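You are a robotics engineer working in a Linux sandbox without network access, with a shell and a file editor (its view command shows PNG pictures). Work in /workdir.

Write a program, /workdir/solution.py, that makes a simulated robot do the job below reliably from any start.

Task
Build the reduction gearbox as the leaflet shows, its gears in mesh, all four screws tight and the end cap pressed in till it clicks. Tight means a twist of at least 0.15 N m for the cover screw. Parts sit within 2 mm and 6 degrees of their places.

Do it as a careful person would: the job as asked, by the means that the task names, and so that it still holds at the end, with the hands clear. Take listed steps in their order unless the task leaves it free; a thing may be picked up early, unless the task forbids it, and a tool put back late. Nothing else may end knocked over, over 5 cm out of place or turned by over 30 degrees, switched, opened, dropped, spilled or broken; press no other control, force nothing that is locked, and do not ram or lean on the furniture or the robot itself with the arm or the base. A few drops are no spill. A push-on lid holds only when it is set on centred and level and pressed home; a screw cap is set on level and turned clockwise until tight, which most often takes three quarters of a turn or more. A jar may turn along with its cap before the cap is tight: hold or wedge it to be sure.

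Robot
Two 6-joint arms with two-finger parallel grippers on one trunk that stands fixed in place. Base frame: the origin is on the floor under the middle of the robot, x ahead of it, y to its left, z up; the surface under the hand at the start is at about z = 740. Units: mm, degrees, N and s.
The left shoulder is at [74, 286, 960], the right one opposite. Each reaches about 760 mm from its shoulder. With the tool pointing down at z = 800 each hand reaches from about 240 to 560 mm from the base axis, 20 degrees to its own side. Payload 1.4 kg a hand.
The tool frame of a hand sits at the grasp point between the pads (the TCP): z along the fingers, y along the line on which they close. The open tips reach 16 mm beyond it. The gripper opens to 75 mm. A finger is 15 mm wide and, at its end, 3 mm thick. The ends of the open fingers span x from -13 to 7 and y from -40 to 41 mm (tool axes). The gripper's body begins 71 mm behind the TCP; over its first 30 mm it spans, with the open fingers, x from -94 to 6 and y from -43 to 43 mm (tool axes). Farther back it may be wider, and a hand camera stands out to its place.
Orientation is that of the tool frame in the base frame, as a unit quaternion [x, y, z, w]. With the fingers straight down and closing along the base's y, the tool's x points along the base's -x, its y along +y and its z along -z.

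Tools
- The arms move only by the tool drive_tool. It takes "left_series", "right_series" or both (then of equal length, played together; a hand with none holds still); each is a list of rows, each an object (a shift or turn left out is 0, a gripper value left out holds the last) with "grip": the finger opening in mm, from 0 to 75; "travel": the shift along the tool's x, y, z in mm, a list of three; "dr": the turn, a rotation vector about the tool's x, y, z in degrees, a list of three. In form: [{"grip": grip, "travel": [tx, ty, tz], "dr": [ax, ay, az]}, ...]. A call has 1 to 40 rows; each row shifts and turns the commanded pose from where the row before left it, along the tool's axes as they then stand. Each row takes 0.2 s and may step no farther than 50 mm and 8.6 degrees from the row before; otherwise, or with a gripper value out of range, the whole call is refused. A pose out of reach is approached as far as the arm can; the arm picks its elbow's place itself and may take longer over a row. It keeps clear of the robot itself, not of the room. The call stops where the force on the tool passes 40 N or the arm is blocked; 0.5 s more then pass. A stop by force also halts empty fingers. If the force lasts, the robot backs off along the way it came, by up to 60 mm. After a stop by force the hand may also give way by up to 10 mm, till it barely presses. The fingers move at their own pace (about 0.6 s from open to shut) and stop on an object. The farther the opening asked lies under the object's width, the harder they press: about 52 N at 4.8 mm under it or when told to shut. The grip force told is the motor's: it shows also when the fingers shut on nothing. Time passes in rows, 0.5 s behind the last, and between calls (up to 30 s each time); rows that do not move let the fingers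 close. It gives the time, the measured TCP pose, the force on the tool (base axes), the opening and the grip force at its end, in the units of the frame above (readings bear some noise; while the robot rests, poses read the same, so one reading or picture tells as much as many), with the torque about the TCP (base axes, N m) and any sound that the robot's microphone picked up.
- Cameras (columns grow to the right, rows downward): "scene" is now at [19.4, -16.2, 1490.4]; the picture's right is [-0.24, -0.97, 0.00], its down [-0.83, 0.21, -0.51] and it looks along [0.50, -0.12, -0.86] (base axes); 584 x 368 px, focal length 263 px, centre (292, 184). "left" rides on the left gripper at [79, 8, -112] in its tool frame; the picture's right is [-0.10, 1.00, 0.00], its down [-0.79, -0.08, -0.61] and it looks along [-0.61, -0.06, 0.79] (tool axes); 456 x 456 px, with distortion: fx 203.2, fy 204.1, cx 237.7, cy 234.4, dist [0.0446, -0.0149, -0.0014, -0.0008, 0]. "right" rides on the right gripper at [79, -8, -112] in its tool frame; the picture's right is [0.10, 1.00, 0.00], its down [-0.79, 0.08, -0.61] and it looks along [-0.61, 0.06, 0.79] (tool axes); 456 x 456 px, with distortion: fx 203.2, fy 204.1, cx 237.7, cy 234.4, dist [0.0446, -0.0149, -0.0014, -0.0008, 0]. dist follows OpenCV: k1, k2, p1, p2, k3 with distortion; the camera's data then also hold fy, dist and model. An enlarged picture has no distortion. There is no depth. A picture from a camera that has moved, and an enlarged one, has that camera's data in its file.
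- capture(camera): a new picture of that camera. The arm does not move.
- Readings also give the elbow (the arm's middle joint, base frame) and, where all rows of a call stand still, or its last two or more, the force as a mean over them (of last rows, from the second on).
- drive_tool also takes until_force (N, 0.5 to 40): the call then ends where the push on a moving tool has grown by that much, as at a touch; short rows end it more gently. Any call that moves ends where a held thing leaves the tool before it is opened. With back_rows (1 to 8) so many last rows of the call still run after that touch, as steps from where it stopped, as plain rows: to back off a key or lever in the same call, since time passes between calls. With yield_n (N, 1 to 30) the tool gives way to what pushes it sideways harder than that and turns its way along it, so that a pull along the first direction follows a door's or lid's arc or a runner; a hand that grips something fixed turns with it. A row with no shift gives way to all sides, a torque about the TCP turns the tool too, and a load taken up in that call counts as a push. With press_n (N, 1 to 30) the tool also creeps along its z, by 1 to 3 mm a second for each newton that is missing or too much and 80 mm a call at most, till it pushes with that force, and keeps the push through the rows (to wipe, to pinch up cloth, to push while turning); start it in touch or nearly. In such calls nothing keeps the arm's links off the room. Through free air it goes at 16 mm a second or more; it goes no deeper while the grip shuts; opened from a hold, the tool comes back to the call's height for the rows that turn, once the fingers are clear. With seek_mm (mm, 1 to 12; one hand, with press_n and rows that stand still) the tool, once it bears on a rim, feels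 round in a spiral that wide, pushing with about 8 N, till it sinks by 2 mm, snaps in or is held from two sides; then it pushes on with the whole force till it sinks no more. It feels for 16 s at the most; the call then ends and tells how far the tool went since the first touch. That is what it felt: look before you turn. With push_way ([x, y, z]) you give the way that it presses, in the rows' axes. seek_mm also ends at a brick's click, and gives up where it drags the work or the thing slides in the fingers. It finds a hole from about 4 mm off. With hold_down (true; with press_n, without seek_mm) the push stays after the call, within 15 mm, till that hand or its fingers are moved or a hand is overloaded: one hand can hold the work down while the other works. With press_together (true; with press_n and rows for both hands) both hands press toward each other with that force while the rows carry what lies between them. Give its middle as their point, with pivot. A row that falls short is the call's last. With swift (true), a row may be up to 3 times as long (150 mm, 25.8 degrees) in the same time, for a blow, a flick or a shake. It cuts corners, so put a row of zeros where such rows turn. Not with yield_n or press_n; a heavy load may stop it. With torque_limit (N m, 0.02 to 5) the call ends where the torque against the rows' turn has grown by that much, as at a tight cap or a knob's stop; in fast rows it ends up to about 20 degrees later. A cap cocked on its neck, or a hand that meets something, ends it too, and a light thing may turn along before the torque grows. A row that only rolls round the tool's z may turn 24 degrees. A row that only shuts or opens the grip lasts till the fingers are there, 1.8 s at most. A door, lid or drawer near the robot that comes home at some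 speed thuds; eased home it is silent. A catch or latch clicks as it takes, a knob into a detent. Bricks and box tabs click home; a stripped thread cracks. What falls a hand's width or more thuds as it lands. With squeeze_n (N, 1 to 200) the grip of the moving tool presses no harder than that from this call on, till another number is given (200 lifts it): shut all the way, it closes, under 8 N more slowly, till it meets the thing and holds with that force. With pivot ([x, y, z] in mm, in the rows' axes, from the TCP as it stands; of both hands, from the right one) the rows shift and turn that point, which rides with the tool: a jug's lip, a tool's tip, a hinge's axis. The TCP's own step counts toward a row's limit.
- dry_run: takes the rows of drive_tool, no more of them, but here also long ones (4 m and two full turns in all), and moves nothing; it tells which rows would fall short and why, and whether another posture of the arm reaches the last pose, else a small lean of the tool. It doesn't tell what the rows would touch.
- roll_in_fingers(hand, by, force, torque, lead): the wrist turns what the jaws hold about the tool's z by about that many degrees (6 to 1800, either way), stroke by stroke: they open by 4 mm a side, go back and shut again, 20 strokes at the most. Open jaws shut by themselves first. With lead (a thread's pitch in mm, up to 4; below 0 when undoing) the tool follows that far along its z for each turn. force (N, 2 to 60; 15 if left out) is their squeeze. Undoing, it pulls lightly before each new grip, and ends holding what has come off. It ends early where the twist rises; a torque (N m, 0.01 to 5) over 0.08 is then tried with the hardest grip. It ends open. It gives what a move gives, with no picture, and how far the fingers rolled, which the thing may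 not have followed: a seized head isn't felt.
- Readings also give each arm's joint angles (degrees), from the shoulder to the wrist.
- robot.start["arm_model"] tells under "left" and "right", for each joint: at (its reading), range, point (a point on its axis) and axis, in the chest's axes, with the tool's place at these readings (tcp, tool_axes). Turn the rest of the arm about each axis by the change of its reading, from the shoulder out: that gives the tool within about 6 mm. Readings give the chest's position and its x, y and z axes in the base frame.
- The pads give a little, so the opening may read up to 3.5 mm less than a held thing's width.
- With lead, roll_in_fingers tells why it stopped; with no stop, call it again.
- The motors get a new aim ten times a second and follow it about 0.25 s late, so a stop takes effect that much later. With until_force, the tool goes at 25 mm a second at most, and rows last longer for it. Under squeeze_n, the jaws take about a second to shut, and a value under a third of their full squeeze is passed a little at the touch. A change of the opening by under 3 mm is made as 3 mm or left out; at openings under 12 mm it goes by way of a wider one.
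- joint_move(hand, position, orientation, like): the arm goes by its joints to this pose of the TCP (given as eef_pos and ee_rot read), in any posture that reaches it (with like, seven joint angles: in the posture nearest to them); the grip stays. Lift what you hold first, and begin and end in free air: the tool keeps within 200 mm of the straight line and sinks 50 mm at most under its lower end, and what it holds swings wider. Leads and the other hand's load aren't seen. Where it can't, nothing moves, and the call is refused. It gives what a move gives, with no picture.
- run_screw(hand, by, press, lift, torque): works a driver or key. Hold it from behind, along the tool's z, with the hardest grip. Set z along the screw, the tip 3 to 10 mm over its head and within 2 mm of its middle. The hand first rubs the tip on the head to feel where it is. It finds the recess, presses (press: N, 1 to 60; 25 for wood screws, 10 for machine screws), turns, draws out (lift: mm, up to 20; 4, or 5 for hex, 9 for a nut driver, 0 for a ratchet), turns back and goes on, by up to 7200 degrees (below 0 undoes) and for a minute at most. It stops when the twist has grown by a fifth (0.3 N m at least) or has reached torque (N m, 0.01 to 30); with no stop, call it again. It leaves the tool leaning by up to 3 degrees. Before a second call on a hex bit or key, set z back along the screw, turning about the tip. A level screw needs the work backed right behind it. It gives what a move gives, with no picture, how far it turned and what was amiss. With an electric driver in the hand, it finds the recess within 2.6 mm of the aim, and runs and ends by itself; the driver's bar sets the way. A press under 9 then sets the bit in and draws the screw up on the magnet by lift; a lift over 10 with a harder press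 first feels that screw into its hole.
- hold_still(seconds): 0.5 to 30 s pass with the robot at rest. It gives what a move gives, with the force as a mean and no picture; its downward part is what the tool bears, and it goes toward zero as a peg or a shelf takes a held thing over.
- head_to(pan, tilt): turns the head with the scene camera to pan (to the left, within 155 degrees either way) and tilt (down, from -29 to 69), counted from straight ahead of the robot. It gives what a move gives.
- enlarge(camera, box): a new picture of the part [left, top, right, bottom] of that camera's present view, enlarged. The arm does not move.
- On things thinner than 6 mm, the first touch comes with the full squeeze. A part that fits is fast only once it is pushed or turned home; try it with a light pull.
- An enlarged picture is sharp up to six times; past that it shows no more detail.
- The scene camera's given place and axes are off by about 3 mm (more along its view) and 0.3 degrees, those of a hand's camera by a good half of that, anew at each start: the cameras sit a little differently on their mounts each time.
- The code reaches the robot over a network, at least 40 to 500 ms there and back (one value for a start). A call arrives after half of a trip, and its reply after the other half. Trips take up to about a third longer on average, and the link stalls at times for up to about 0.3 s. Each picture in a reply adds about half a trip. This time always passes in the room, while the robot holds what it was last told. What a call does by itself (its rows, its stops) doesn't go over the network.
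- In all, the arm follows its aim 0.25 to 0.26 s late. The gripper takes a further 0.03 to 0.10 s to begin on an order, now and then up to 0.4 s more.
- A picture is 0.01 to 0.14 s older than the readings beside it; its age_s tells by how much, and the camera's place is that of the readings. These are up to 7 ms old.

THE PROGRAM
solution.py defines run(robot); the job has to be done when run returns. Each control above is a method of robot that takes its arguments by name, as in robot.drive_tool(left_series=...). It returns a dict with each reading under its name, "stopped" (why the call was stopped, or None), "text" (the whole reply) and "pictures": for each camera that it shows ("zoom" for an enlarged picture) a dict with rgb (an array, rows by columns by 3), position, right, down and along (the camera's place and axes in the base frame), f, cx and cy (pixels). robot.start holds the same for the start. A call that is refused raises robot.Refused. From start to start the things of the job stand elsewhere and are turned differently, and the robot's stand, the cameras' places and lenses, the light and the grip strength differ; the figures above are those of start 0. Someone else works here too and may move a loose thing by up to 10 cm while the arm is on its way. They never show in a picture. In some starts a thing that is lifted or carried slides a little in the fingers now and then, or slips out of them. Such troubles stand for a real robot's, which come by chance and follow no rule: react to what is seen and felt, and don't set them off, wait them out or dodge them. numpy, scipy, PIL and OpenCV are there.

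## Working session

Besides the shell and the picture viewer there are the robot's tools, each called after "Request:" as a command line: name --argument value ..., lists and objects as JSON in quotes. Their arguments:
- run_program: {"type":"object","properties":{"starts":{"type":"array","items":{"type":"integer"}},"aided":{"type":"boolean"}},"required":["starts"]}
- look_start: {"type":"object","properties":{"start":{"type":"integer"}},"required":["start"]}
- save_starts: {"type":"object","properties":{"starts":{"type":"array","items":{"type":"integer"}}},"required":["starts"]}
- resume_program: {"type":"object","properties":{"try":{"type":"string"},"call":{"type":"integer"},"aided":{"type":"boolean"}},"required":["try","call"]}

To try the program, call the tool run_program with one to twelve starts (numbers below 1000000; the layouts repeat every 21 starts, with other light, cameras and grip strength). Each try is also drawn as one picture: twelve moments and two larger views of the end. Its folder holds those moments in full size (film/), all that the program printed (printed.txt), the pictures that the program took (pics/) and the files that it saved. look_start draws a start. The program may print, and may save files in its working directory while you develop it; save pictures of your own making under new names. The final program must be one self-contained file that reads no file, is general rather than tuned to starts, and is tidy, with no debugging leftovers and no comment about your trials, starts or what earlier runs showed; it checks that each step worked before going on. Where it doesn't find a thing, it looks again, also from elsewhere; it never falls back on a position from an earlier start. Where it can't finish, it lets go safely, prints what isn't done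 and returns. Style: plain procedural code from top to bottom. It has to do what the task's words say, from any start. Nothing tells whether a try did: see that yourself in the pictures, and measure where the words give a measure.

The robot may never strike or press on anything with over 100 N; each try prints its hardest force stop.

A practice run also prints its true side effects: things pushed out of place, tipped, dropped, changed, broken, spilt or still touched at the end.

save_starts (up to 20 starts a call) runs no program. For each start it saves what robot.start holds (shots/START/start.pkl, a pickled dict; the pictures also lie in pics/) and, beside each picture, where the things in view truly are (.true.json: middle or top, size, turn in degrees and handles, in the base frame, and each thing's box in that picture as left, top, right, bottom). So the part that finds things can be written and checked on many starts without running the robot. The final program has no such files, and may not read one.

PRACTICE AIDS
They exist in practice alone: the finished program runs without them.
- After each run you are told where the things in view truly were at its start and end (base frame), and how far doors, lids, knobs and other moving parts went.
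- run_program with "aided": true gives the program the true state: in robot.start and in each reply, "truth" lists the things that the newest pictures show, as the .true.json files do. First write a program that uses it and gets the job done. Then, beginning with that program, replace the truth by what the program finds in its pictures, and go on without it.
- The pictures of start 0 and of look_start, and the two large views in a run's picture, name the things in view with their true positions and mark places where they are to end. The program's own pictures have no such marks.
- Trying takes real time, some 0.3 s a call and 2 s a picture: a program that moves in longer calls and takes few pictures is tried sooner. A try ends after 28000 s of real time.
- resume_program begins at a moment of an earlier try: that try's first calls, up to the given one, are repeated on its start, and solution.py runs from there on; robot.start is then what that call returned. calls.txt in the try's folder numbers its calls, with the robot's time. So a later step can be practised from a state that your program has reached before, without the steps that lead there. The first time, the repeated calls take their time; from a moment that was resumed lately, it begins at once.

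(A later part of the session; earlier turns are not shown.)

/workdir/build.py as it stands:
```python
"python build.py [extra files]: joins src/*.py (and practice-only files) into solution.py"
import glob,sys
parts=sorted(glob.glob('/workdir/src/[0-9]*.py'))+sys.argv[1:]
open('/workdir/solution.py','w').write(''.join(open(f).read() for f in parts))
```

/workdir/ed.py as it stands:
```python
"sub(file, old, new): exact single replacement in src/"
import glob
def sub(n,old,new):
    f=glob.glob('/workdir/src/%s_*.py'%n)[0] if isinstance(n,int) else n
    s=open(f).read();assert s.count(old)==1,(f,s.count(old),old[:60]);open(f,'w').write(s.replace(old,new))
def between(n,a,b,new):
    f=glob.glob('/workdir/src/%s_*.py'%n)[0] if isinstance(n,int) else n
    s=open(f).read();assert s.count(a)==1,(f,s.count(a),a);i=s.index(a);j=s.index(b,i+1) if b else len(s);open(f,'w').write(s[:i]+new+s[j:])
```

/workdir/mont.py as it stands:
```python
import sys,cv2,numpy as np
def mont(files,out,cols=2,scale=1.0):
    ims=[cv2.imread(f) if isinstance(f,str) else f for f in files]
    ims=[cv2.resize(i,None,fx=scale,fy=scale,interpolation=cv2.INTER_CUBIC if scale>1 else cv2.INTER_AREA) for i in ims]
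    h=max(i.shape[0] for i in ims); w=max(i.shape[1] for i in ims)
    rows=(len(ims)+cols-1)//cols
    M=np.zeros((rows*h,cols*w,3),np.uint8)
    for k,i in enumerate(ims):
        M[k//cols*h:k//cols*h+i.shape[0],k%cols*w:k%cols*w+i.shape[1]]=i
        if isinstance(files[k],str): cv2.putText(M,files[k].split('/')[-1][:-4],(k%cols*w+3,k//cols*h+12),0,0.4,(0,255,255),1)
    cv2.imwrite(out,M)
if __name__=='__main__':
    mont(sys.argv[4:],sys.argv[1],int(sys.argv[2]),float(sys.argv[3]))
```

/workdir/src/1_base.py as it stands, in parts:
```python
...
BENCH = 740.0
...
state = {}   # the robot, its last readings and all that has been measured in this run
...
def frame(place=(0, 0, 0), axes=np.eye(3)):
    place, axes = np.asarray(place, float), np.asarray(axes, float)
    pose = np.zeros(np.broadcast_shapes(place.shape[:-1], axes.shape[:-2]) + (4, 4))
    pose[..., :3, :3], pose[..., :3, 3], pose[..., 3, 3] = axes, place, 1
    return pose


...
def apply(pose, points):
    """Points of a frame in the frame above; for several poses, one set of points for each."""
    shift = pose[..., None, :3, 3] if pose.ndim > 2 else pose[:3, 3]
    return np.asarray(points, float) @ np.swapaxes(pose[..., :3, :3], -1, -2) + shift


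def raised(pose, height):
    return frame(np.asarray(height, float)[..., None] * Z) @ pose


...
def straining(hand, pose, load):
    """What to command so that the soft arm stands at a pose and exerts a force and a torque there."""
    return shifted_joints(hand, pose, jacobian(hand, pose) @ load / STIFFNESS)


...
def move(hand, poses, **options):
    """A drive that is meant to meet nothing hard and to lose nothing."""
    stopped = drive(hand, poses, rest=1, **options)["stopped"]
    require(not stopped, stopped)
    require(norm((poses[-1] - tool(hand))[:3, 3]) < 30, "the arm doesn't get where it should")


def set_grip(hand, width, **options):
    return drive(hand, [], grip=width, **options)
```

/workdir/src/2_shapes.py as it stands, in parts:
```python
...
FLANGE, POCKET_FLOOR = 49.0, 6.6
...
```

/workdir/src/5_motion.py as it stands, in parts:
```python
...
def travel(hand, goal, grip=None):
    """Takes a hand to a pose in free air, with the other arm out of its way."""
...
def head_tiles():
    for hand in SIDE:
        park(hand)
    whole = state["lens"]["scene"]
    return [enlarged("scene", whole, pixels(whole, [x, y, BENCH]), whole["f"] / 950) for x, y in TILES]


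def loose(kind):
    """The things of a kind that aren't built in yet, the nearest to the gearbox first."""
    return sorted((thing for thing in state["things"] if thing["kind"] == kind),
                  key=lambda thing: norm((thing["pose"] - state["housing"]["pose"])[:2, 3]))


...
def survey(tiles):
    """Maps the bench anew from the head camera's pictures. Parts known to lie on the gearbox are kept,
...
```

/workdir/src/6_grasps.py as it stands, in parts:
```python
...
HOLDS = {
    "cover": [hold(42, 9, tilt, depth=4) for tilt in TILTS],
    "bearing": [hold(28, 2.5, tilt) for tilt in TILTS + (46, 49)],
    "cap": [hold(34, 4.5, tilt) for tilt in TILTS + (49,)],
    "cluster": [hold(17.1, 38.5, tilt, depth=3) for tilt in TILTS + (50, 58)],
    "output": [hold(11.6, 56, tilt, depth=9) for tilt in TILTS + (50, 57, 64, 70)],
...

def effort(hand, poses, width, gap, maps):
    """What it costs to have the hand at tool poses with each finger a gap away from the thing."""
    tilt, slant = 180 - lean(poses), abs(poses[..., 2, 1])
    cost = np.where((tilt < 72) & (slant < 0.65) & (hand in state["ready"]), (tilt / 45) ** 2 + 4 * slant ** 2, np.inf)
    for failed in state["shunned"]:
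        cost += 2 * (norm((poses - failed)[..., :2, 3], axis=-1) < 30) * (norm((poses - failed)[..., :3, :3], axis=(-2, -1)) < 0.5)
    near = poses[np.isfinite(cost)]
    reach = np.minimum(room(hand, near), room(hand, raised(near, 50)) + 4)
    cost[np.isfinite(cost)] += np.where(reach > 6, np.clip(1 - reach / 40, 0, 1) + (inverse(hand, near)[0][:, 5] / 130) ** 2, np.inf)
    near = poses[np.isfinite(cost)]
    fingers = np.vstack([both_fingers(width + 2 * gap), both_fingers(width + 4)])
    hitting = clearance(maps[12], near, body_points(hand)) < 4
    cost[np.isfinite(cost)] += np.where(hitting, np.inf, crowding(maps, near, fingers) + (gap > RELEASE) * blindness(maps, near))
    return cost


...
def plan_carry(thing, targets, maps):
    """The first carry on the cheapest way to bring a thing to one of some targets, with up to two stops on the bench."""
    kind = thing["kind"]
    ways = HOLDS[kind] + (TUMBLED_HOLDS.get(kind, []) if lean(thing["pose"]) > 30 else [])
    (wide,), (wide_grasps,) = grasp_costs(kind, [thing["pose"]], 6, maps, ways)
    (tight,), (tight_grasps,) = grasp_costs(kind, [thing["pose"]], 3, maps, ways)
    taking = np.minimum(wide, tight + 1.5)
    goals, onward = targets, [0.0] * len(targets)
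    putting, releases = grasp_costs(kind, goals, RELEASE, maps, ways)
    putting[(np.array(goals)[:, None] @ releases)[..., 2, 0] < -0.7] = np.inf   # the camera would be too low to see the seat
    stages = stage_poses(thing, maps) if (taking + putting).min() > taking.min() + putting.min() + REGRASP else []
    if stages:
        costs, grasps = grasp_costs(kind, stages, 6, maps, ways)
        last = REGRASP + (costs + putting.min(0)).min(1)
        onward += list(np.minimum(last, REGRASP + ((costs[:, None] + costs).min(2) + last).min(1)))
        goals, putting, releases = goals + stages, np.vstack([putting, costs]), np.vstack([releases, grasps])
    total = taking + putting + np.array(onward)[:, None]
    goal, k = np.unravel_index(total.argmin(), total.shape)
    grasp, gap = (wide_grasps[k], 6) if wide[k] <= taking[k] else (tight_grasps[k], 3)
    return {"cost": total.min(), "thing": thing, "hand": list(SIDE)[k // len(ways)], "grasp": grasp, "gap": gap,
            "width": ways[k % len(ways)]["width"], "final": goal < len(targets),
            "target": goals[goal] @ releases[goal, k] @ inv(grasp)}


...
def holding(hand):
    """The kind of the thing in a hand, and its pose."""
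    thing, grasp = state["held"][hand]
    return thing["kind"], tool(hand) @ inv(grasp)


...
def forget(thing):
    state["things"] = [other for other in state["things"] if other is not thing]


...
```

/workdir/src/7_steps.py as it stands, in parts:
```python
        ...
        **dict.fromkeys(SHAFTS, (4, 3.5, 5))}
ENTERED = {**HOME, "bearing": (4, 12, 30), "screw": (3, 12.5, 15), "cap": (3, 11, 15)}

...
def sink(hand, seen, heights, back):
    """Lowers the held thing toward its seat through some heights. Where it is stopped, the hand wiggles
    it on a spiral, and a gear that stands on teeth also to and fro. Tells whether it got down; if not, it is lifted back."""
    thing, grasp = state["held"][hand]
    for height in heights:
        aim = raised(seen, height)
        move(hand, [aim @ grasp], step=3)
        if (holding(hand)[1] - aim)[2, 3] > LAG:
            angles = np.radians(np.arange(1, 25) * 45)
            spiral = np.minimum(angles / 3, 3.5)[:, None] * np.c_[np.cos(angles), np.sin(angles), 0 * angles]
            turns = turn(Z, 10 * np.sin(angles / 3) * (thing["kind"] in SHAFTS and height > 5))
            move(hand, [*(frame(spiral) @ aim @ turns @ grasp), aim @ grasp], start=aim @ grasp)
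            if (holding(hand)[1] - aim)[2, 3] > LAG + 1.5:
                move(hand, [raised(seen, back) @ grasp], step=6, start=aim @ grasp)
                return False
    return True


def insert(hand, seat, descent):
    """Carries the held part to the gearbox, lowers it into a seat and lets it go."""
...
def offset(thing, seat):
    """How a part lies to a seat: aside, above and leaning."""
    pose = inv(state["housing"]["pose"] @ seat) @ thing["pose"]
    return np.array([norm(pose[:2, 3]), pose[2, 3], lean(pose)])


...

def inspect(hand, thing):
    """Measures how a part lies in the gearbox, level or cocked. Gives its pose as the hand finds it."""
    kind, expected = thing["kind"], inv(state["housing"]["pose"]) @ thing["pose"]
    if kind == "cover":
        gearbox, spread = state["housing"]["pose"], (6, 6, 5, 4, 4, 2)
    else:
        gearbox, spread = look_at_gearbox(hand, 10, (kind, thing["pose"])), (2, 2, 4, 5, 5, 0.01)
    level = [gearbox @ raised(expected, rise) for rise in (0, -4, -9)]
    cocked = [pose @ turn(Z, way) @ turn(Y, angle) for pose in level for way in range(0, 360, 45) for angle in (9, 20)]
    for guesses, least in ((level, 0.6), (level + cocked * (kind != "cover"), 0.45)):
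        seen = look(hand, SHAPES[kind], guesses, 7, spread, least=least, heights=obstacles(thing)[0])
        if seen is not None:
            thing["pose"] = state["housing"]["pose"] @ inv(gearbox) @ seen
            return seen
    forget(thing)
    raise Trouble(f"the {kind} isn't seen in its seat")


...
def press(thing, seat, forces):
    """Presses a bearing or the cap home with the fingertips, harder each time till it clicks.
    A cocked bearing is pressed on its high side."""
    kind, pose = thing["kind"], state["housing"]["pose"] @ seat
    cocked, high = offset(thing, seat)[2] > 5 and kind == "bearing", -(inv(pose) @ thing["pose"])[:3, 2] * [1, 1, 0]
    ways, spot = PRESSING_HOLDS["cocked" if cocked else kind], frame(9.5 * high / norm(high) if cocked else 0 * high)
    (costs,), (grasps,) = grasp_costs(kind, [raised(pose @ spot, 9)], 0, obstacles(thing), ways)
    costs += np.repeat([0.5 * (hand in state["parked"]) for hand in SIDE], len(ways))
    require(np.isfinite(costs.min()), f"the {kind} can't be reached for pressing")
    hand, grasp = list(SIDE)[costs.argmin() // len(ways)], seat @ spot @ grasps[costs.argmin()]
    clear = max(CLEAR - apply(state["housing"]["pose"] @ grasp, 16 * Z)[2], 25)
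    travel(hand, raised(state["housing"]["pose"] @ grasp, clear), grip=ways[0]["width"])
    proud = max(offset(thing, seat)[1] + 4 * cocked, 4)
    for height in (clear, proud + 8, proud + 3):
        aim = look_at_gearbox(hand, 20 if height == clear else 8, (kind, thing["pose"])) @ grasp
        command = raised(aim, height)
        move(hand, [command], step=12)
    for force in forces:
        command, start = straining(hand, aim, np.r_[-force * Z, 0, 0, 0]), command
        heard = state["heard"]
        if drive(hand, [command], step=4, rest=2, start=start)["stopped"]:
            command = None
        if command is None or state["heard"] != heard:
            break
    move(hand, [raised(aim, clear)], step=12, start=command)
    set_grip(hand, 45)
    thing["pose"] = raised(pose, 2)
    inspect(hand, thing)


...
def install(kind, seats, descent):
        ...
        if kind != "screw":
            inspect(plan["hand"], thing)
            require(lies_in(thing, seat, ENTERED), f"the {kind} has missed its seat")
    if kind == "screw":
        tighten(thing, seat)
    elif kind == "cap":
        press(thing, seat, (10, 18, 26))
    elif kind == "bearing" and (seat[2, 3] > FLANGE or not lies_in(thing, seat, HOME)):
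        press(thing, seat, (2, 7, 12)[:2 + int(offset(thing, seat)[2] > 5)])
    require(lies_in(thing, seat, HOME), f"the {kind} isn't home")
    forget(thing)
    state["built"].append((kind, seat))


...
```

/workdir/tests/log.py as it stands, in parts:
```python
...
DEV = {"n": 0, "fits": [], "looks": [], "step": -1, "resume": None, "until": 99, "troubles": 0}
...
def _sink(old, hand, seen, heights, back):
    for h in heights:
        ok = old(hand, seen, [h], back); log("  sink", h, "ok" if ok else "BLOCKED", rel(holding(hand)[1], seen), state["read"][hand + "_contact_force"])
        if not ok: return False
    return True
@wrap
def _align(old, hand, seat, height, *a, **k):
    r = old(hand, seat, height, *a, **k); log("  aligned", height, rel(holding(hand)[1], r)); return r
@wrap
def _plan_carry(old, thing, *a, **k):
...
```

```bash
cd /workdir && cp -r src src_bak7 && python - <<'E'
from ed import *
sub(7,'''"bearing": (4, 12, 30)''','''"bearing": (14, 12, 32)''')
sub(7,'''        move(hand, [aim @ grasp], step=3)
        if (holding''','''        move(hand, [aim @ grasp], step=3)
        if thing["kind"] == "bearing" and norm((holding(hand)[1] - aim)[:2, 3]) > 1.5:
            move(hand, [aim @ grasp], step=3)
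        if (holding''')
sub(7,'''    A cocked bearing is pressed on its high side."""
    kind, pose = thing["kind"], state["housing"]["pose"] @ seat
    cocked, high = offset(thing, seat)[2] > 5 and kind == "bearing", -(inv(pose) @ thing["pose"])[:3, 2] * [1, 1, 0]
    ways, spot''','''    A cocked bearing is touched on its high side and drawn to the middle of its pocket."""
    kind, pose, cocked = thing["kind"], state["housing"]["pose"] @ seat, is_cocked(thing, seat)
    axis, aside = (inv(pose) @ thing["pose"])[:3, 2:].T * [1, 1, 0]
    high, aside = aside / 14 - axis, frame(cocked * pose[:3, :3] @ aside)
    ways, spot''')
sub(7,'''    travel(hand, raised(state["housing"]["pose"] @ grasp, clear), grip=ways[0]["width"])
    proud''','''    travel(hand, raised(aside @ state["housing"]["pose"] @ grasp, clear), grip=ways[0]["width"])
    proud''')
sub(7,'''        command = raised(aim, height)
        move(hand, [command], step=12)
    for force in forces:
        command, start = straining(hand, aim, np.r_[-force * Z, 0, 0, 0]), command
''','''        command = raised(aside @ aim, height)
        move(hand, [command], step=12)
    for force, place in zip(forces, (aside @ aim, aim, aim)):
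        command, start = straining(hand, place, np.r_[-force * Z, 0, 0, 0]), command
''')
sub(7,'''(2, 7, 12)[:2 + int(offset(thing, seat)[2] > 5)])''','''(2, 7, 12) if is_cocked(thing, seat) else (2, 7))''')
sub(7,'''def inspect(hand''','''def is_cocked(thing, seat):
    aside, _, leaning = offset(thing, seat)
    return thing["kind"] == "bearing" and bool(aside > 3 or leaning > 5)


def inspect(hand''')
sub(6,'''    putting[(np.array(goals)[:, None] @ releases)[..., 2, 0] < -0.7] = np.inf   # the camera would be too low to see the seat
''','''    putting += grazing(np.array(goals)[:, None] @ releases, goals[0][2, 3] > BENCH + 10)
''')
sub(6,'''def effort(hand''','''def grazing(poses, in_gearbox):
    """For each tool pose, the cost of a hand camera that hangs too low for a good view of a seat."""
    eye = apply(poses, [(79, 0, -112)])[..., 0, 2] - BENCH - FLANGE
    return np.where(poses[..., 2, 0] < -0.7, np.inf, in_gearbox * np.maximum(55 - eye, 0) / 12)


def effort(hand''')
E
python build.py tests/log.py; python - <<'E'
import sys; sys.path.insert(0,'/workdir')
from dev import *
for kind,z in (('bearing',751.6),('bearing',806),('screw',789),('cap',806),('cluster',746.6),('output',746.6),('cover',789)):
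    g=frame([0,0,z]); print(kind,z,[(int(round(np.degrees(np.arcsin(-(g@w['pose'])[2,0])))),round(float(grazing((g@w['pose'])[None],True)[0]),1)) for w in HOLDS[kind]][:10])
E
```

```text
bearing 751.6 [(0, 0.0), (10, 0.0), (20, 0.0), (28, 0.9), (35, 2.2), (42, 3.6), (-12, 0.0), (46, inf), (49, inf)]
bearing 806 [(0, 0.0), (10, 0.0), (20, 0.0), (28, 0.0), (35, 0.0), (42, 0.0), (-12, 0.0), (46, inf), (49, inf)]
screw 789 [(0, 0.0), (10, 0.0), (20, 0.0), (28, 0.0), (35, 0.0), (42, 0.0), (-12, 0.0), (45, inf), (-69, 0.3), (51, inf)]
cap 806 [(0, 0.0), (10, 0.0), (20, 0.0), (28, 0.0), (35, 0.0), (42, 0.0), (-12, 0.0), (49, inf)]
cluster 746.6 [(0, 0.0), (10, 0.0), (20, 0.0), (28, 0.0), (35, 0.0), (42, 1.1), (-12, 0.0), (50, inf), (58, inf)]
output 746.6 [(0, 0.0), (10, 0.0), (20, 0.0), (28, 0.0), (35, 0.0), (42, 0.0), (-12, 0.0), (50, inf), (57, inf), (64, inf)]
cover 789 [(0, 0.0), (10, 0.0), (20, 0.0), (28, 0.0), (35, 0.0), (42, 0.0), (-12, 0.0)]
```

```bash
cd /workdir && cat > tests/e.py <<'E'
DEV["resume"] = ("042_start129", 2); DEV["until"] = 3
_old_wake = wake
def wake(robot):
    _old_wake(robot)
    b = loose("bearing")
    forget(min(b, key=lambda t: norm(t["pose"][:2, 3] - [602, -16])))
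    state["parked"] = {"left"}
    H = state["housing"]["pose"]
    thing = {"kind": "bearing", "pose": H @ frame([2, 1, 12])}
    state["things"].append(thing)
    inspect("right", thing)
E
python build.py tests/log.py tests/e.py
```

```text
(no output)
```

Request:
resume_program --try "042_start129" --call 70

```text
start 129: the program ran to its end; ended at 208 s after 50 calls; force stops 0; side effects: none; picture: runs/043_start129/film.png
truly, at the start (base frame, mm): gearbox housing middle [465.0, -74.0, 769.0], turned -94.0 degrees; sealed bearing middle [370.0, -38.0, 744.0], turned -49.0 degrees; sealed bearing middle [420.0, 315.0, 744.0], turned 73.0 degrees; sealed bearing middle [645.0, 58.0, 744.0], turned -135.0 degrees; sealed bearing middle [623.0, 133.0, 744.0], turned -173.0 degrees; sealed bearing middle [601.0, -25.0, 744.0], turned 70.0 degrees; sealed bearing middle [423.0, 124.0, 744.0], turned -90.0 degrees; output shaft middle [334.0, 142.0, 780.0], turned -138.0 degrees; cluster gear shaft middle [457.0, 236.0, 768.0], turned 45.0 degrees; input pinion shaft middle [365.0, 312.0, 780.0], turned 8.0 degrees; gearbox cover middle [580.0, -307.0, 749.0], turned 110.0 degrees; end cap middle [339.0, -229.0, 746.0], turned -67.0 degrees; cover screw middle [361.0, -111.0, 745.0], turned -76.0 degrees; cover screw middle [304.0, -156.0, 745.0], turned 133.0 degrees; cover screw middle [467.0, -344.0, 745.0], turned -147.0 degrees; cover screw middle [382.0, -514.0, 745.0], turned -2.0 degrees
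truly, at the end (base frame, mm): gearbox housing middle [465.0, -74.0, 769.0], turned -94.0 degrees; sealed bearing middle [461.0, -119.0, 751.0], turned 21.0 degrees; sealed bearing middle [420.0, 315.0, 744.0], turned 73.0 degrees; sealed bearing middle [645.0, 58.0, 744.0], turned -135.0 degrees; sealed bearing middle [623.0, 133.0, 744.0], turned -173.0 degrees; sealed bearing middle [464.0, -74.0, 751.0], turned 52.0 degrees; sealed bearing middle [468.0, -29.0, 751.0], turned -94.0 degrees; output shaft middle [334.0, 142.0, 780.0], turned -138.0 degrees; cluster gear shaft middle [457.0, 236.0, 768.0], turned 45.0 degrees; input pinion shaft middle [365.0, 312.0, 780.0], turned 8.0 degrees; gearbox cover middle [580.0, -307.0, 749.0], turned 110.0 degrees; end cap middle [339.0, -229.0, 746.0], turned -67.0 degrees; cover screw middle [361.0, -111.0, 745.0], turned -76.0 degrees; cover screw middle [304.0, -156.0, 745.0], turned 133.0 degrees; cover screw middle [467.0, -344.0, 745.0], turned -147.0 degrees; cover screw middle [382.0, -514.0, 745.0], turned -2.0 degrees
Stopped because enough. Not done: output shaft, cluster gear, input pinion, cover, cover bearing, cover bearing, cover bearing, screw, screw, screw, screw, end cap.
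```

```bash
cd /workdir && cut -c1-170 runs/043_start129/log.txt | head -40; python lg.py 042_126 5 | head -30; python lg.py 042_141 7 | head
```

```text
[49 130s]    look r gearbox q 0.88 [-0.1 -0.9  1.  -0.4 -0.2 -0.2]
[50 130s]    look r bearing q 0.24 None
[51 130s]    look r bearing q 0.73 [  1.9  -3.2  -1.6 -32.4  11.  176.2]
[51 130s]   INSPECT bearing [ 3.86 -2.25 10.36] lean 22.0
[51 130s] ==== STEP 2 bearing
[53 136s]    look r gearbox q 0.90 [-1.3 -0.5  0.8  0.4 -0.1 -0.1]
[55 138s]    look r gearbox q 0.86 [ 0.4  0.3  0.8  0.5 -0.1  0. ]
[57 141s]    look r gearbox q 0.92 [ 0.3  0.2  0.8  0.  -0.5 -0.1]
[58 142s]    strain [-0. -0. -2.  0.  0.  0.] at [476.4 -54.2 780.1] aim-here [-0.3  0.3 -7.8] -0.1 F [2.6, 1.5, -0.8] open 0.0
[59 144s]    strain [-0. -0. -7.  0.  0.  0.] at [476.5 -54.2 771.9] aim-here [-2.9 -3.4  0.4] -0.1 F [-1.5, 0.5, 3.0] open 0.0
[60 146s]    strain [ -0.  -0. -12.   0.   0.   0.] at [476.1 -55.5 770.7] aim-here [-2.5 -2.1  1.6] 0.1 F [1.6, 1.4, 9.6] open 0.0
[64 151s]    look r gearbox q 0.84 [0.5 0.5 0.8 0.6 0.1 0.2]
[65 151s]    look r bearing q 1.00 [-1.3 -0.9 -2.1 -1.3 -0.5 -0. ]
[65 151s]   INSPECT bearing [-0.19 -0.03  6.47] lean 1.4
[65 151s] ==== STEP 3 bearing
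[65 151s]  plan bearing [423. 131. 740.] lean 0 left cost 0.70 final w 28 gap 6 tilts 20 20 0.2s
[65 151s]  PICK bearing left
[68 165s]    look l bearing q 0.99 [-0.5  2.3 -2.8  0.   0.1 -0. ]
[70 167s]    look l bearing q 0.97 [-0.8 -0.1  0.   0.2 -0.1 -0. ]
[72 168s]    look l bearing q 0.98 [ 0.4 -0.   0.1  0.   0.1 -0. ]
[74 171s]   picked 26.6 60.0 [-0.  -0.   1.1  0.2 -0.   0.2]
[76 174s]    look l bearing q 0.99 [-0.1  0.1 -0.1 -0.1 -0.3 -0. ]
[77 174s]    look l gearbox q 0.85 [ 1.5  0.8 -0.3 -0.1  0.2 -0.1]
[78 174s]    look l gearbox q 0.87 [-0.2 -0.  -0.3 -0.1  0.2 -0. ]
[80 178s]    look l gearbox q 0.86 [ 0.3 -1.   0.5 -0.2  0.3  0.1]
[82 180s]    look l gearbox q 0.87 [-0.8  0.6  0.1 -0.2  0.2 -0.1]
[82 180s]   aligned 62 [ 1.79  1.04 62.  ] lean 0.2
[83 180s]    look l gearbox q 0.87 [-0.2 -0.2  0.1 -0.2  0.2 -0. ]
[85 183s]    look l gearbox q 0.82 [-0.9  1.2 -0.4  0.3  0.2  0. ]
[87 185s]    look l gearbox q 0.80 [-1.   0.8 -0.5  0.3  0.2 -0. ]
[89 187s]    look l gearbox q 0.82 [-0.  -0.1  0.1  0.1  0.2  0. ]
[91 189s]    look l gearbox q 0.82 [ 0.8  0.  -0.8  0.3  0.2  0.2]
[91 189s]   aligned 10 [-1.58  0.34  8.48] lean 0.4
[92 191s]    WIGGLE from [ 0.4 -0.5  3. ]
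[93 197s]   sink 4.5 ok [ 2.98 -1.91  6.98] lean 0.6 [3.5, -3.1, 1.4]
[93 197s]   let go 26.6
[96 200s]    look l gearbox q 0.85 [-1.5 -0.1 -0.1 -0.2  0.4 -0.4]
[97 200s]    look l bearing q 1.00 [-3.   2.3 -6.2  0.4  0.6  0. ]
[97 200s]   INSPECT bearing [45.23  0.16  6.32] lean 0.4
[98 208s] END built 3 troubles 0
##### 042_126
[185 359s] STEP 5 cluster
  [193 380s] STOP stopped in row 4 (right hand): the held thing left the tool; the commanded pose is now the
  [193 380s] TROUBLE stopped in row 4 (right hand): the held thing left the tool; the commanded pose is now the measured one <move,travel,insert,f
  [201 388s] plan cluster [ 644. -127. 746.] lean 48 left cost inf final w 17.1 gap 6 tilts -48 0 0.2s
  [201 388s] TROUBLE the cluster can't be grasped where it lies <fetch,f
  [207 388s] plan cluster [ 644. -127. 746.] lean 48 left cost inf final w 17.1 gap 6 tilts -48 0 0.3s
  [207 388s] TROUBLE the cluster can't be grasped where it lies <fetch,f
  [213 388s] plan cluster [ 644. -127. 746.] lean 48 left cost inf final w 17.1 gap 6 tilts -48 0 0.2s
  [213 388s] TROUBLE the cluster can't be grasped where it lies <fetch,f
  [219 388s] plan cluster [ 644. -127. 746.] lean 48 left cost inf final w 17.1 gap 6 tilts -48 0 0.3s
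  [219 388s] TROUBLE the cluster can't be grasped where it lies <fetch,f
  [225 388s] plan cluster [ 644. -127. 746.] lean 48 left cost inf final w 17.1 gap 6 tilts -48 0 0.2s
  [225 388s] TROUBLE the cluster can't be grasped where it lies <fetch,f
  [231 388s] plan cluster [ 644. -127. 746.] lean 48 left cost inf final w 17.1 gap 6 tilts -48 0 0.2s
  [231 388s] TROUBLE the cluster can't be grasped where it lies <fetch,f
  [237 388s] plan cluster [ 644. -127. 746.] lean 48 left cost inf final w 17.1 gap 6 tilts -48 0 0.3s
  [237 388s] TROUBLE the cluster can't be grasped where it lies <fetch,f
  [243 388s] plan cluster [ 644. -127. 746.] lean 48 left cost inf final w 17.1 gap 6 tilts -48 0 0.3s
  [243 388s] TROUBLE the cluster can't be grasped where it lies <fetch,f
  [243 388s] END built 4 troubles 9
##### 042_141
[272 526s] STEP 7 cover
  [272 526s] SLIDE plan none
  [274 540s] plan cover [ 710. -429. 740.] lean 0 left cost inf final w 42 gap 6 tilts 0 0 0.2s
  [274 540s] TROUBLE the cover can't be grasped where it lies <fetch,f
  [280 540s] SLIDE plan none
  [281 540s] plan cover [ 710. -429. 740.] lean 0 left cost inf final w 42 gap 6 tilts 0 0 0.3s
  [281 540s] TROUBLE the cover can't be grasped where it lies <fetch,f
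  [287 540s] SLIDE plan none
  [288 540s] plan cover [ 710. -429. 740.] lean 0 left cost inf final w 42 gap 6 tilts 0 0 0.2s
```

```bash
cd /workdir && python - <<'E'
from ed import *
sub(7,'''        if thing["kind"] == "bearing" and norm((holding(hand)[1] - aim)[:2, 3]) > 1.5:
            move(hand, [aim @ grasp], step=3)
''','')
sub(7,'''                return False
    return True
''','''                return False
    for _ in range(2):
        if thing["kind"] == "bearing" and norm((holding(hand)[1] - aim)[:2, 3]) > 1.5:
            move(hand, [aim @ grasp], step=3)
    return True
''')
E
cat > tests/e.py <<'E'
DEV["resume"] = ("042_start126", 5)
_old_wake = wake
def wake(robot):
    _old_wake(robot)
    state["parked"] = {"left"}
    set_grip("right", 40)
    survey(head_tiles())
E
python build.py tests/log.py tests/e.py; grep -n "_sink" -A5 tests/log.py
```

```text
85:def _sink(old, hand, seen, heights, back):
86-    for h in heights:
87-        ok = old(hand, seen, [h], back); log("  sink", h, "ok" if ok else "BLOCKED", rel(holding(hand)[1], seen), state["read"][hand + "_contact_force"])
88-        if not ok: return False
89-    return True
90-@wrap
```

Request:
resume_program --try "042_start126" --call 193

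```text
start 126: the program ran to its end; ended at 1805 s after 666 calls; force stops 0; side effects: none; picture: runs/044_start126/film.png
truly, at the start (base frame, mm): gearbox housing middle [469.0, -63.0, 769.0], turned 88.0 degrees; sealed bearing middle [578.0, -189.0, 744.0], turned 119.0 degrees; sealed bearing middle [444.0, 195.0, 744.0], turned 5.0 degrees; sealed bearing middle [559.0, 20.0, 744.0], turned 156.0 degrees; sealed bearing middle [376.0, -101.0, 744.0], turned -180.0 degrees; sealed bearing middle [343.0, 103.0, 744.0], turned -141.0 degrees; output shaft middle [454.0, 106.0, 780.0], turned 137.0 degrees; cluster gear shaft middle [637.0, -114.0, 768.0], turned 160.0 degrees; input pinion shaft middle [340.0, 192.0, 780.0], turned -163.0 degrees; gearbox cover middle [607.0, -382.0, 749.0], turned 105.0 degrees; end cap middle [376.0, -244.0, 746.0], turned -134.0 degrees; cover screw middle [461.0, -305.0, 745.0], turned 116.0 degrees; cover screw middle [493.0, -376.0, 745.0], turned 0.0 degrees; cover screw middle [377.0, -423.0, 745.0], turned 1.0 degrees; cover screw middle [591.0, -543.0, 745.0], turned -170.0 degrees; red hex key middle [490.0, -490.0, 796.0], turned -90.0 degrees
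truly, at the end (base frame, mm): gearbox housing middle [410.0, -42.0, 769.0], turned 87.0 degrees; sealed bearing middle [407.0, -87.0, 800.0], turned -40.0 degrees; sealed bearing middle [410.0, -42.0, 751.0], turned 139.0 degrees; sealed bearing middle [412.0, 3.0, 800.0], turned -141.0 degrees; sealed bearing middle [408.0, -87.0, 751.0], turned -160.0 degrees; output shaft middle [412.0, 3.0, 788.0], turned 129.0 degrees; cluster gear shaft middle [410.0, -42.0, 776.0], turned 164.0 degrees; input pinion shaft middle [407.0, -87.0, 788.0], turned 173.0 degrees; gearbox cover middle [410.0, -42.0, 799.0], turned -93.0 degrees; end cap middle [410.0, -42.0, 810.0], turned -107.0 degrees; cover screw middle [441.0, -124.0, 794.0], turned -88.0 degrees; cover screw middle [371.0, -120.0, 794.0], turned -102.0 degrees; cover screw middle [449.0, 36.0, 794.0], turned -178.0 degrees; cover screw middle [379.0, 40.0, 794.0], turned 175.0 degrees; red hex key middle [490.0, -490.0, 796.0], turned -90.0 degrees
```

```bash
cd /workdir && python lg.py 044_126 | cut -c1-200 | head -80
```

```text
##### 044_126
[193 388s] STEP 5 cluster
  [193 388s] plan cluster [ 644. -127. 746.] lean 48 right cost 6.63 stage [ 466. -200. 746.] lean 48 w 17.1 gap 6 tilts 22 10 5.0s
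  [199 424s] look r cluster q 0.37 None
  [199 424s] TROUBLE the cluster isn't where it was <locate,pick,fetch,f
  [206 432s] SCAN gearbox cluster
  [209 451s] look r cluster q 0.22 None
  [210 451s] look r cluster q 0.28 None
  [210 451s] TROUBLE the cluster isn't seen in its seat <inspect,search_gearbox,f
  [210 451s] scanned []
  [210 451s] SCAN cluster
  [219 478s] scanned [array([ 631., -117., 743.])]
  [219 478s] plan cluster [ 631. -117. 743.] lean 36 right cost 4.78 stage [ 462. -226. 743.] lean 36 w 17.1 gap 6 tilts 26 22 5.8s
  [231 516s] SET DOWN [ 462. -226. 743.] lean 36
  [239 529s] REPLAN
[267 572s] STEP 6 pinion
  [294 609s] WIGGLE from [-0.2 -0. 2.8]
  [296 616s] WIGGLE from [ 1.3 -2.1 3.5]
  [298 624s] WIGGLE from [ 0.9 -1.1 5.6]
  [300 631s] sink -1 BLOCKED [-6.02 1.59 13.61] lean 1.2 [-0.3, 1.0, -2.1]
[317 648s] STEP 7 cover
  [317 648s] SLIDE plan cover right 4.0 [ 616. -387.] -> [ 576. -367.] yaw 104 -> 119 w 8.5 at [62. -6.] tilt 28 [] 6.1s
  [319 663s] plan cover [ 616. -387. 740.] lean 0 right cost 2.84 final w 42 gap 6 tilts 42 42 0.2s
[342 696s] STEP 8 bearing
  [347 711s] look l bearing q 0.00 None
  [347 711s] TROUBLE the bearing isn't where it was <locate,pick,fetch,f
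[395 809s] STEP 9 bearing [432 877s] STEP 10 bearing [478 967s] STEP 11 screw |10:T |1:T [552 1121s] STEP 12 screw
  [552 1121s] plan screw [ 511. -372. 743.] lean 79 right cost 3.99 stage [ 490. -267. 744.] lean 79 w 13 gap 6 tilts 1 1 2.5s
  [552 1121s] plan screw [ 379. -437. 743.] lean 78 left cost inf final w 13 gap 6 tilts -78 0 0.5s
  [552 1121s] plan screw [ 595. -560. 743.] lean 78 left cost inf final w 13 gap 6 tilts -77 0 0.6s
  [558 1138s] SET DOWN [ 490. -267. 744.] lean 79 |11:T |1:T
[631 1285s] STEP 13 screw
  [631 1285s] plan screw [ 379. -437. 743.] lean 78 left cost inf final w 13 gap 6 tilts -78 0 0.7s
  [631 1285s] plan screw [ 595. -560. 743.] lean 78 left cost inf final w 13 gap 6 tilts -77 0 0.7s
  [631 1285s] SNATCH [ 379. -437. 743.] cost 11.62 right 25 [ 7. 6. 15. 61. 120. -27.] [410. 140.]
  [631 1285s] RAKE plan [ 379. -437. 743.] cost 8.11 right [-20. 0. 0.] tilt 15
  [631 1285s] SNATCH [ 595. -560. 743.] cost 6.58 right 25 [ 9. 4. 16. 66. 130. -22.] [410. 140.]
  [631 1285s] RAKE plan [ 595. -560. 743.] cost inf
  [644 1313s] TROUBLE the fingers have missed the screw <pick,fetch,f
  [651 1318s] plan screw [ 394. -417. 744.] lean 78 right cost 4.71 final w 13 gap 3 tilts -36 42 0.5s
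  [651 1318s] plan screw [ 592. -551. 743.] lean 79 right cost 8.25 stage [ 387. -552. 744.] lean 79 w 13 gap 6 tilts 35 35 2.0s |12:T |1:T
[732 1512s] STEP 14 screw
  [732 1512s] plan screw [ 592. -551. 743.] lean 79 right cost 6.25 stage [ 387. -552. 744.] lean 79 w 13 gap 6 tilts 35 35 2.8s
  [739 1537s] SET DOWN [ 387. -552. 744.] lean 79 |11:T |1:T
[817 1705s] STEP 15 cap
  [846 1790s] HEARD snap
  [851 1805s] END built 15 troubles 4
```

```bash
cd /workdir && sed -n 1,60p runs/044_start126/log.txt | cut -c1-200; ls runs/044_start126/pics | head -40 | tr '\n' ' '; grep -n enlarge runs/044_start126/calls.txt | sed -n 85,125p | tr '\n' ' '
```

```text
[193 388s]  SURVEY 13s yaw 86.3 hou[424 -45] cov[ 616 -387] bea[683 155] bea[461 191] bea[ 382 -558] clu[ 648 -106]L48 cap[ 388 -247] pin[357 191] scr[ 600 -549]L78 scr[ 504 -381]L79 scr[ 386 -426]L78
[193 388s] ==== STEP 5 cluster
[193 388s]  plan cluster [ 644. -127.  746.] lean 48 right cost 6.63 stage [ 466. -200.  746.] lean 48 w 17.1 gap 6 tilts 22 10 5.0s
[193 388s]  PICK cluster right
[195 415s]    look r cluster q 0.81 [-1.4 -2.   0.9  0.6  1.4  0. ]
[197 422s]    look r cluster q 0.80 [ 1.  -0.4  0.2 -0.1 -0.1 -5.2]
[199 424s]    look r cluster q 0.37 None
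[199 424s] TROUBLE the cluster isn't where it was < ['require', 'locate', 'pick', 'fetch', 'install', 'f']
[206 432s]  SURVEY 11s yaw 86.3 hou[424 -45] cov[ 616 -387] bea[683 155] bea[461 191] bea[ 382 -558] cap[ 388 -247] pin[357 191] scr[ 600 -550]L78 scr[ 504 -381]L79 scr[ 472 -309]L79 scr[ 386 -427]L78
[206 432s]  SCAN gearbox cluster
[208 451s]    look r gearbox q 0.84 [-0.5  0.   0.3  0.3 -0.2  0.3]
[209 451s]    look r cluster q 0.22 None
[210 451s]    look r cluster q 0.28 None
[210 451s] TROUBLE the cluster isn't seen in its seat < ['inspect', 'search_gearbox', 'install', 'f', 'persist', 'run']
[210 451s]  scanned []
[210 451s]  SCAN cluster
[219 478s]  scanned [array([ 631., -117.,  743.])]
[219 478s]  plan cluster [ 631. -117.  743.] lean 36 right cost 4.78 stage [ 462. -226.  743.] lean 36 w 17.1 gap 6 tilts 26 22 5.8s
[219 478s]  PICK cluster right
[222 500s]    look r cluster q 0.87 [ -4.  -18.   -4.7  -8.8   0.7  12.7]
[224 508s]    look r cluster q 0.78 [ 2.6  0.6  0.3 -0.   0.2 -0. ]
[226 510s]    look r cluster q 0.78 [1.1 0.6 0.8 0.  0.1 0. ]
[228 512s]    look r cluster q 0.76 [ 0.1 -0.3  0.2 -0.1 -0.1  0. ]
[231 516s]   picked 16.1 52.4 [-1.4  0.  -0.9  0.5 -0.1 -0. ]
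[231 516s]  SET DOWN [ 462. -226.  743.] lean 36
[233 519s]    look r cluster q 0.85 [-0.2 -0.2  0.5 -0.1  0.5 -0. ]
[235 522s]   let go 16.1
[237 525s]  plan cluster [ 462. -226.  743.] lean 36 right cost 0.74 final w 17.1 gap 6 tilts -0 35 1.2s
[237 525s]  PICK cluster right
[239 529s]    look r cluster q 0.85 [ -1.    1.8   1.   -2.1  13.8 -22.6]
[239 529s]   REPLAN
[239 529s]  plan cluster [ 460. -231.  747.] lean 49 right cost 1.43 final w 17.1 gap 6 tilts -6 42 1.2s
[239 529s]  PICK cluster right
[241 539s]    look r cluster q 0.82 [3.1 3.6 1.2 0.1 0.1 5.2]
[243 546s]    look r cluster q 0.77 [ 0.5 -0.9 -0.2  0.  -0.2 -0. ]
[245 548s]    look r cluster q 0.74 [ 0.2  0.2  0.1 -0.1 -0.   0. ]
[247 552s]   picked 16.1 51.7 [-0.   0.   0.9 -0.1 -0.1 -0. ]
[249 555s]    look r cluster q 0.79 [ 1.   0.3  0.2  0.6 -0.3 -0. ]
[250 555s]    look r gearbox q 0.92 [ 2.7 -1.4  0.5 -0.2 -0.4 -0.4]
[251 555s]    look r gearbox q 0.92 [ 0.4 -0.1  0.4 -0.1 -0.4  0. ]
[253 558s]    look r gearbox q 0.94 [ 1.4  0.5  0.3 -0.2 -0.5  0.2]
[253 558s]   aligned 62 [-0.42 -2.21 61.11] lean 0.4
[254 558s]    look r gearbox q 0.92 [ 0.5 -0.2  0.3 -0.3 -0.6  0. ]
[256 561s]    look r gearbox q 0.92 [ 0.2 -0.2  0.4 -0.3 -0.2 -0.2]
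[258 563s]    look r gearbox q 0.91 [-0.4 -0.8  0.7 -0.3 -0.4 -0. ]
[260 564s]    look r gearbox q 0.90 [-0.  -0.5  0.8 -0.3 -0.2 -0.1]
[260 564s]   aligned 16 [ 0.22  0.06 15.31] lean 0.1
[261 567s]   sink 8 ok [ 2.03 -0.94 10.38] lean 0.4 [0.3, 0.0, -1.4]
[262 568s]   sink 3 ok [1.48 0.21 3.48] lean 0.2 [-2.1, -1.7, -3.4]
[263 569s]   sink -1 ok [ 1.05 -0.4  -0.15] lean 0.3 [0.9, -0.7, -1.1]
[263 569s]   let go 16.1
[266 572s]    look r gearbox q 0.93 [-0.2  0.3  0.  -0.2 -0.3  0.2]
[267 572s]    look r cluster q 0.83 [-1.9  0.4  0.1  0.2  0.8  0. ]
[267 572s]   INSPECT cluster [-0.58  0.27  7.27] lean 0.1
[267 572s] ==== STEP 6 pinion
[267 572s]  plan pinion [357. 191. 740.] lean 1 left cost 0.77 final w 11.6 gap 6 tilts 21 20 0.2s
[267 572s]  PICK pinion left
[270 584s]    look l pinion q 0.87 [-0.   1.9 -4.5  0.   0.9  0. ]
[272 586s]    look l pinion q 0.83 [-0.3  0.1  0.3  0.1  0.1  0. ]
[274 587s]    look l pinion q 0.82 [ 0.4 -0.4  0.3 -0.3 -0.2  0. ]
227_zoom.json 227_zoom.png 228_zoom.json 228_zoom.png 229_zoom.json 229_zoom.png 230_zoom.json 230_zoom.png 231_zoom.json 231_zoom.png 232_zoom.json 232_zoom.png 235_zoom.json 235_zoom.png 237_zoom.json 237_zoom.png 239_zoom.json 239_zoom.png 241_zoom.json 241_zoom.png 242_zoom.json 242_zoom.png 243_zoom.json 243_zoom.png 244_zoom.json 244_zoom.png 245_zoom.json 245_zoom.png 246_zoom.json 246_zoom.png 249_zoom.json 249_zoom.png 250_zoom.json 250_zoom.png 251_zoom.json 251_zoom.png 254_zoom.json 254_zoom.png 256_zoom.json 256_zoom.png 184:184 358.7 s enlarge 185:185 359.6 s enlarge 188:188 373.9 s enlarge 190:190 375.3 s enlarge 196:196 387.7 s enlarge 197:197 387.9 s enlarge 198:198 388.1 s enlarge 199:199 388.3 s enlarge 200:200 388.5 s enlarge 201:201 388.7 s enlarge 203:203 414.9 s enlarge 205:205 422.2 s enlarge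 207:207 424.4 s enlarge 209:209 432.0 s enlarge 210:210 432.2 s enlarge 211:211 432.4 s enlarge 212:212 432.6 s enlarge 213:213 432.8 s enlarge 214:214 433.0 s enlarge 216:216 451.2 s enlarge 217:217 452.0 s enlarge 218:218 452.4 s enlarge 221:221 464.3 s enlarge 223:223 467.5 s enlarge 225:225 472.6 s enlarge 227:227 478.4 s enlarge 230:230 500.4 s enlarge 232:232 508.1 s enlarge 234:234 510.2 s enlarge 236:236 511.9 s enlarge 241:241 518.9 s enlarge 247:247 529.2 s enlarge 249:249 539.1 s enlarge 251:251 546.5 s enlarge 253:253 548.7 s enlarge 257:257 555.2 s enlarge 258:258 555.5 s enlarge 259:259 556.2 s enlarge 261:261 558.1 s enlarge 262:262 558.9 s enlarge 264:264 561.2 s enlarge 
```

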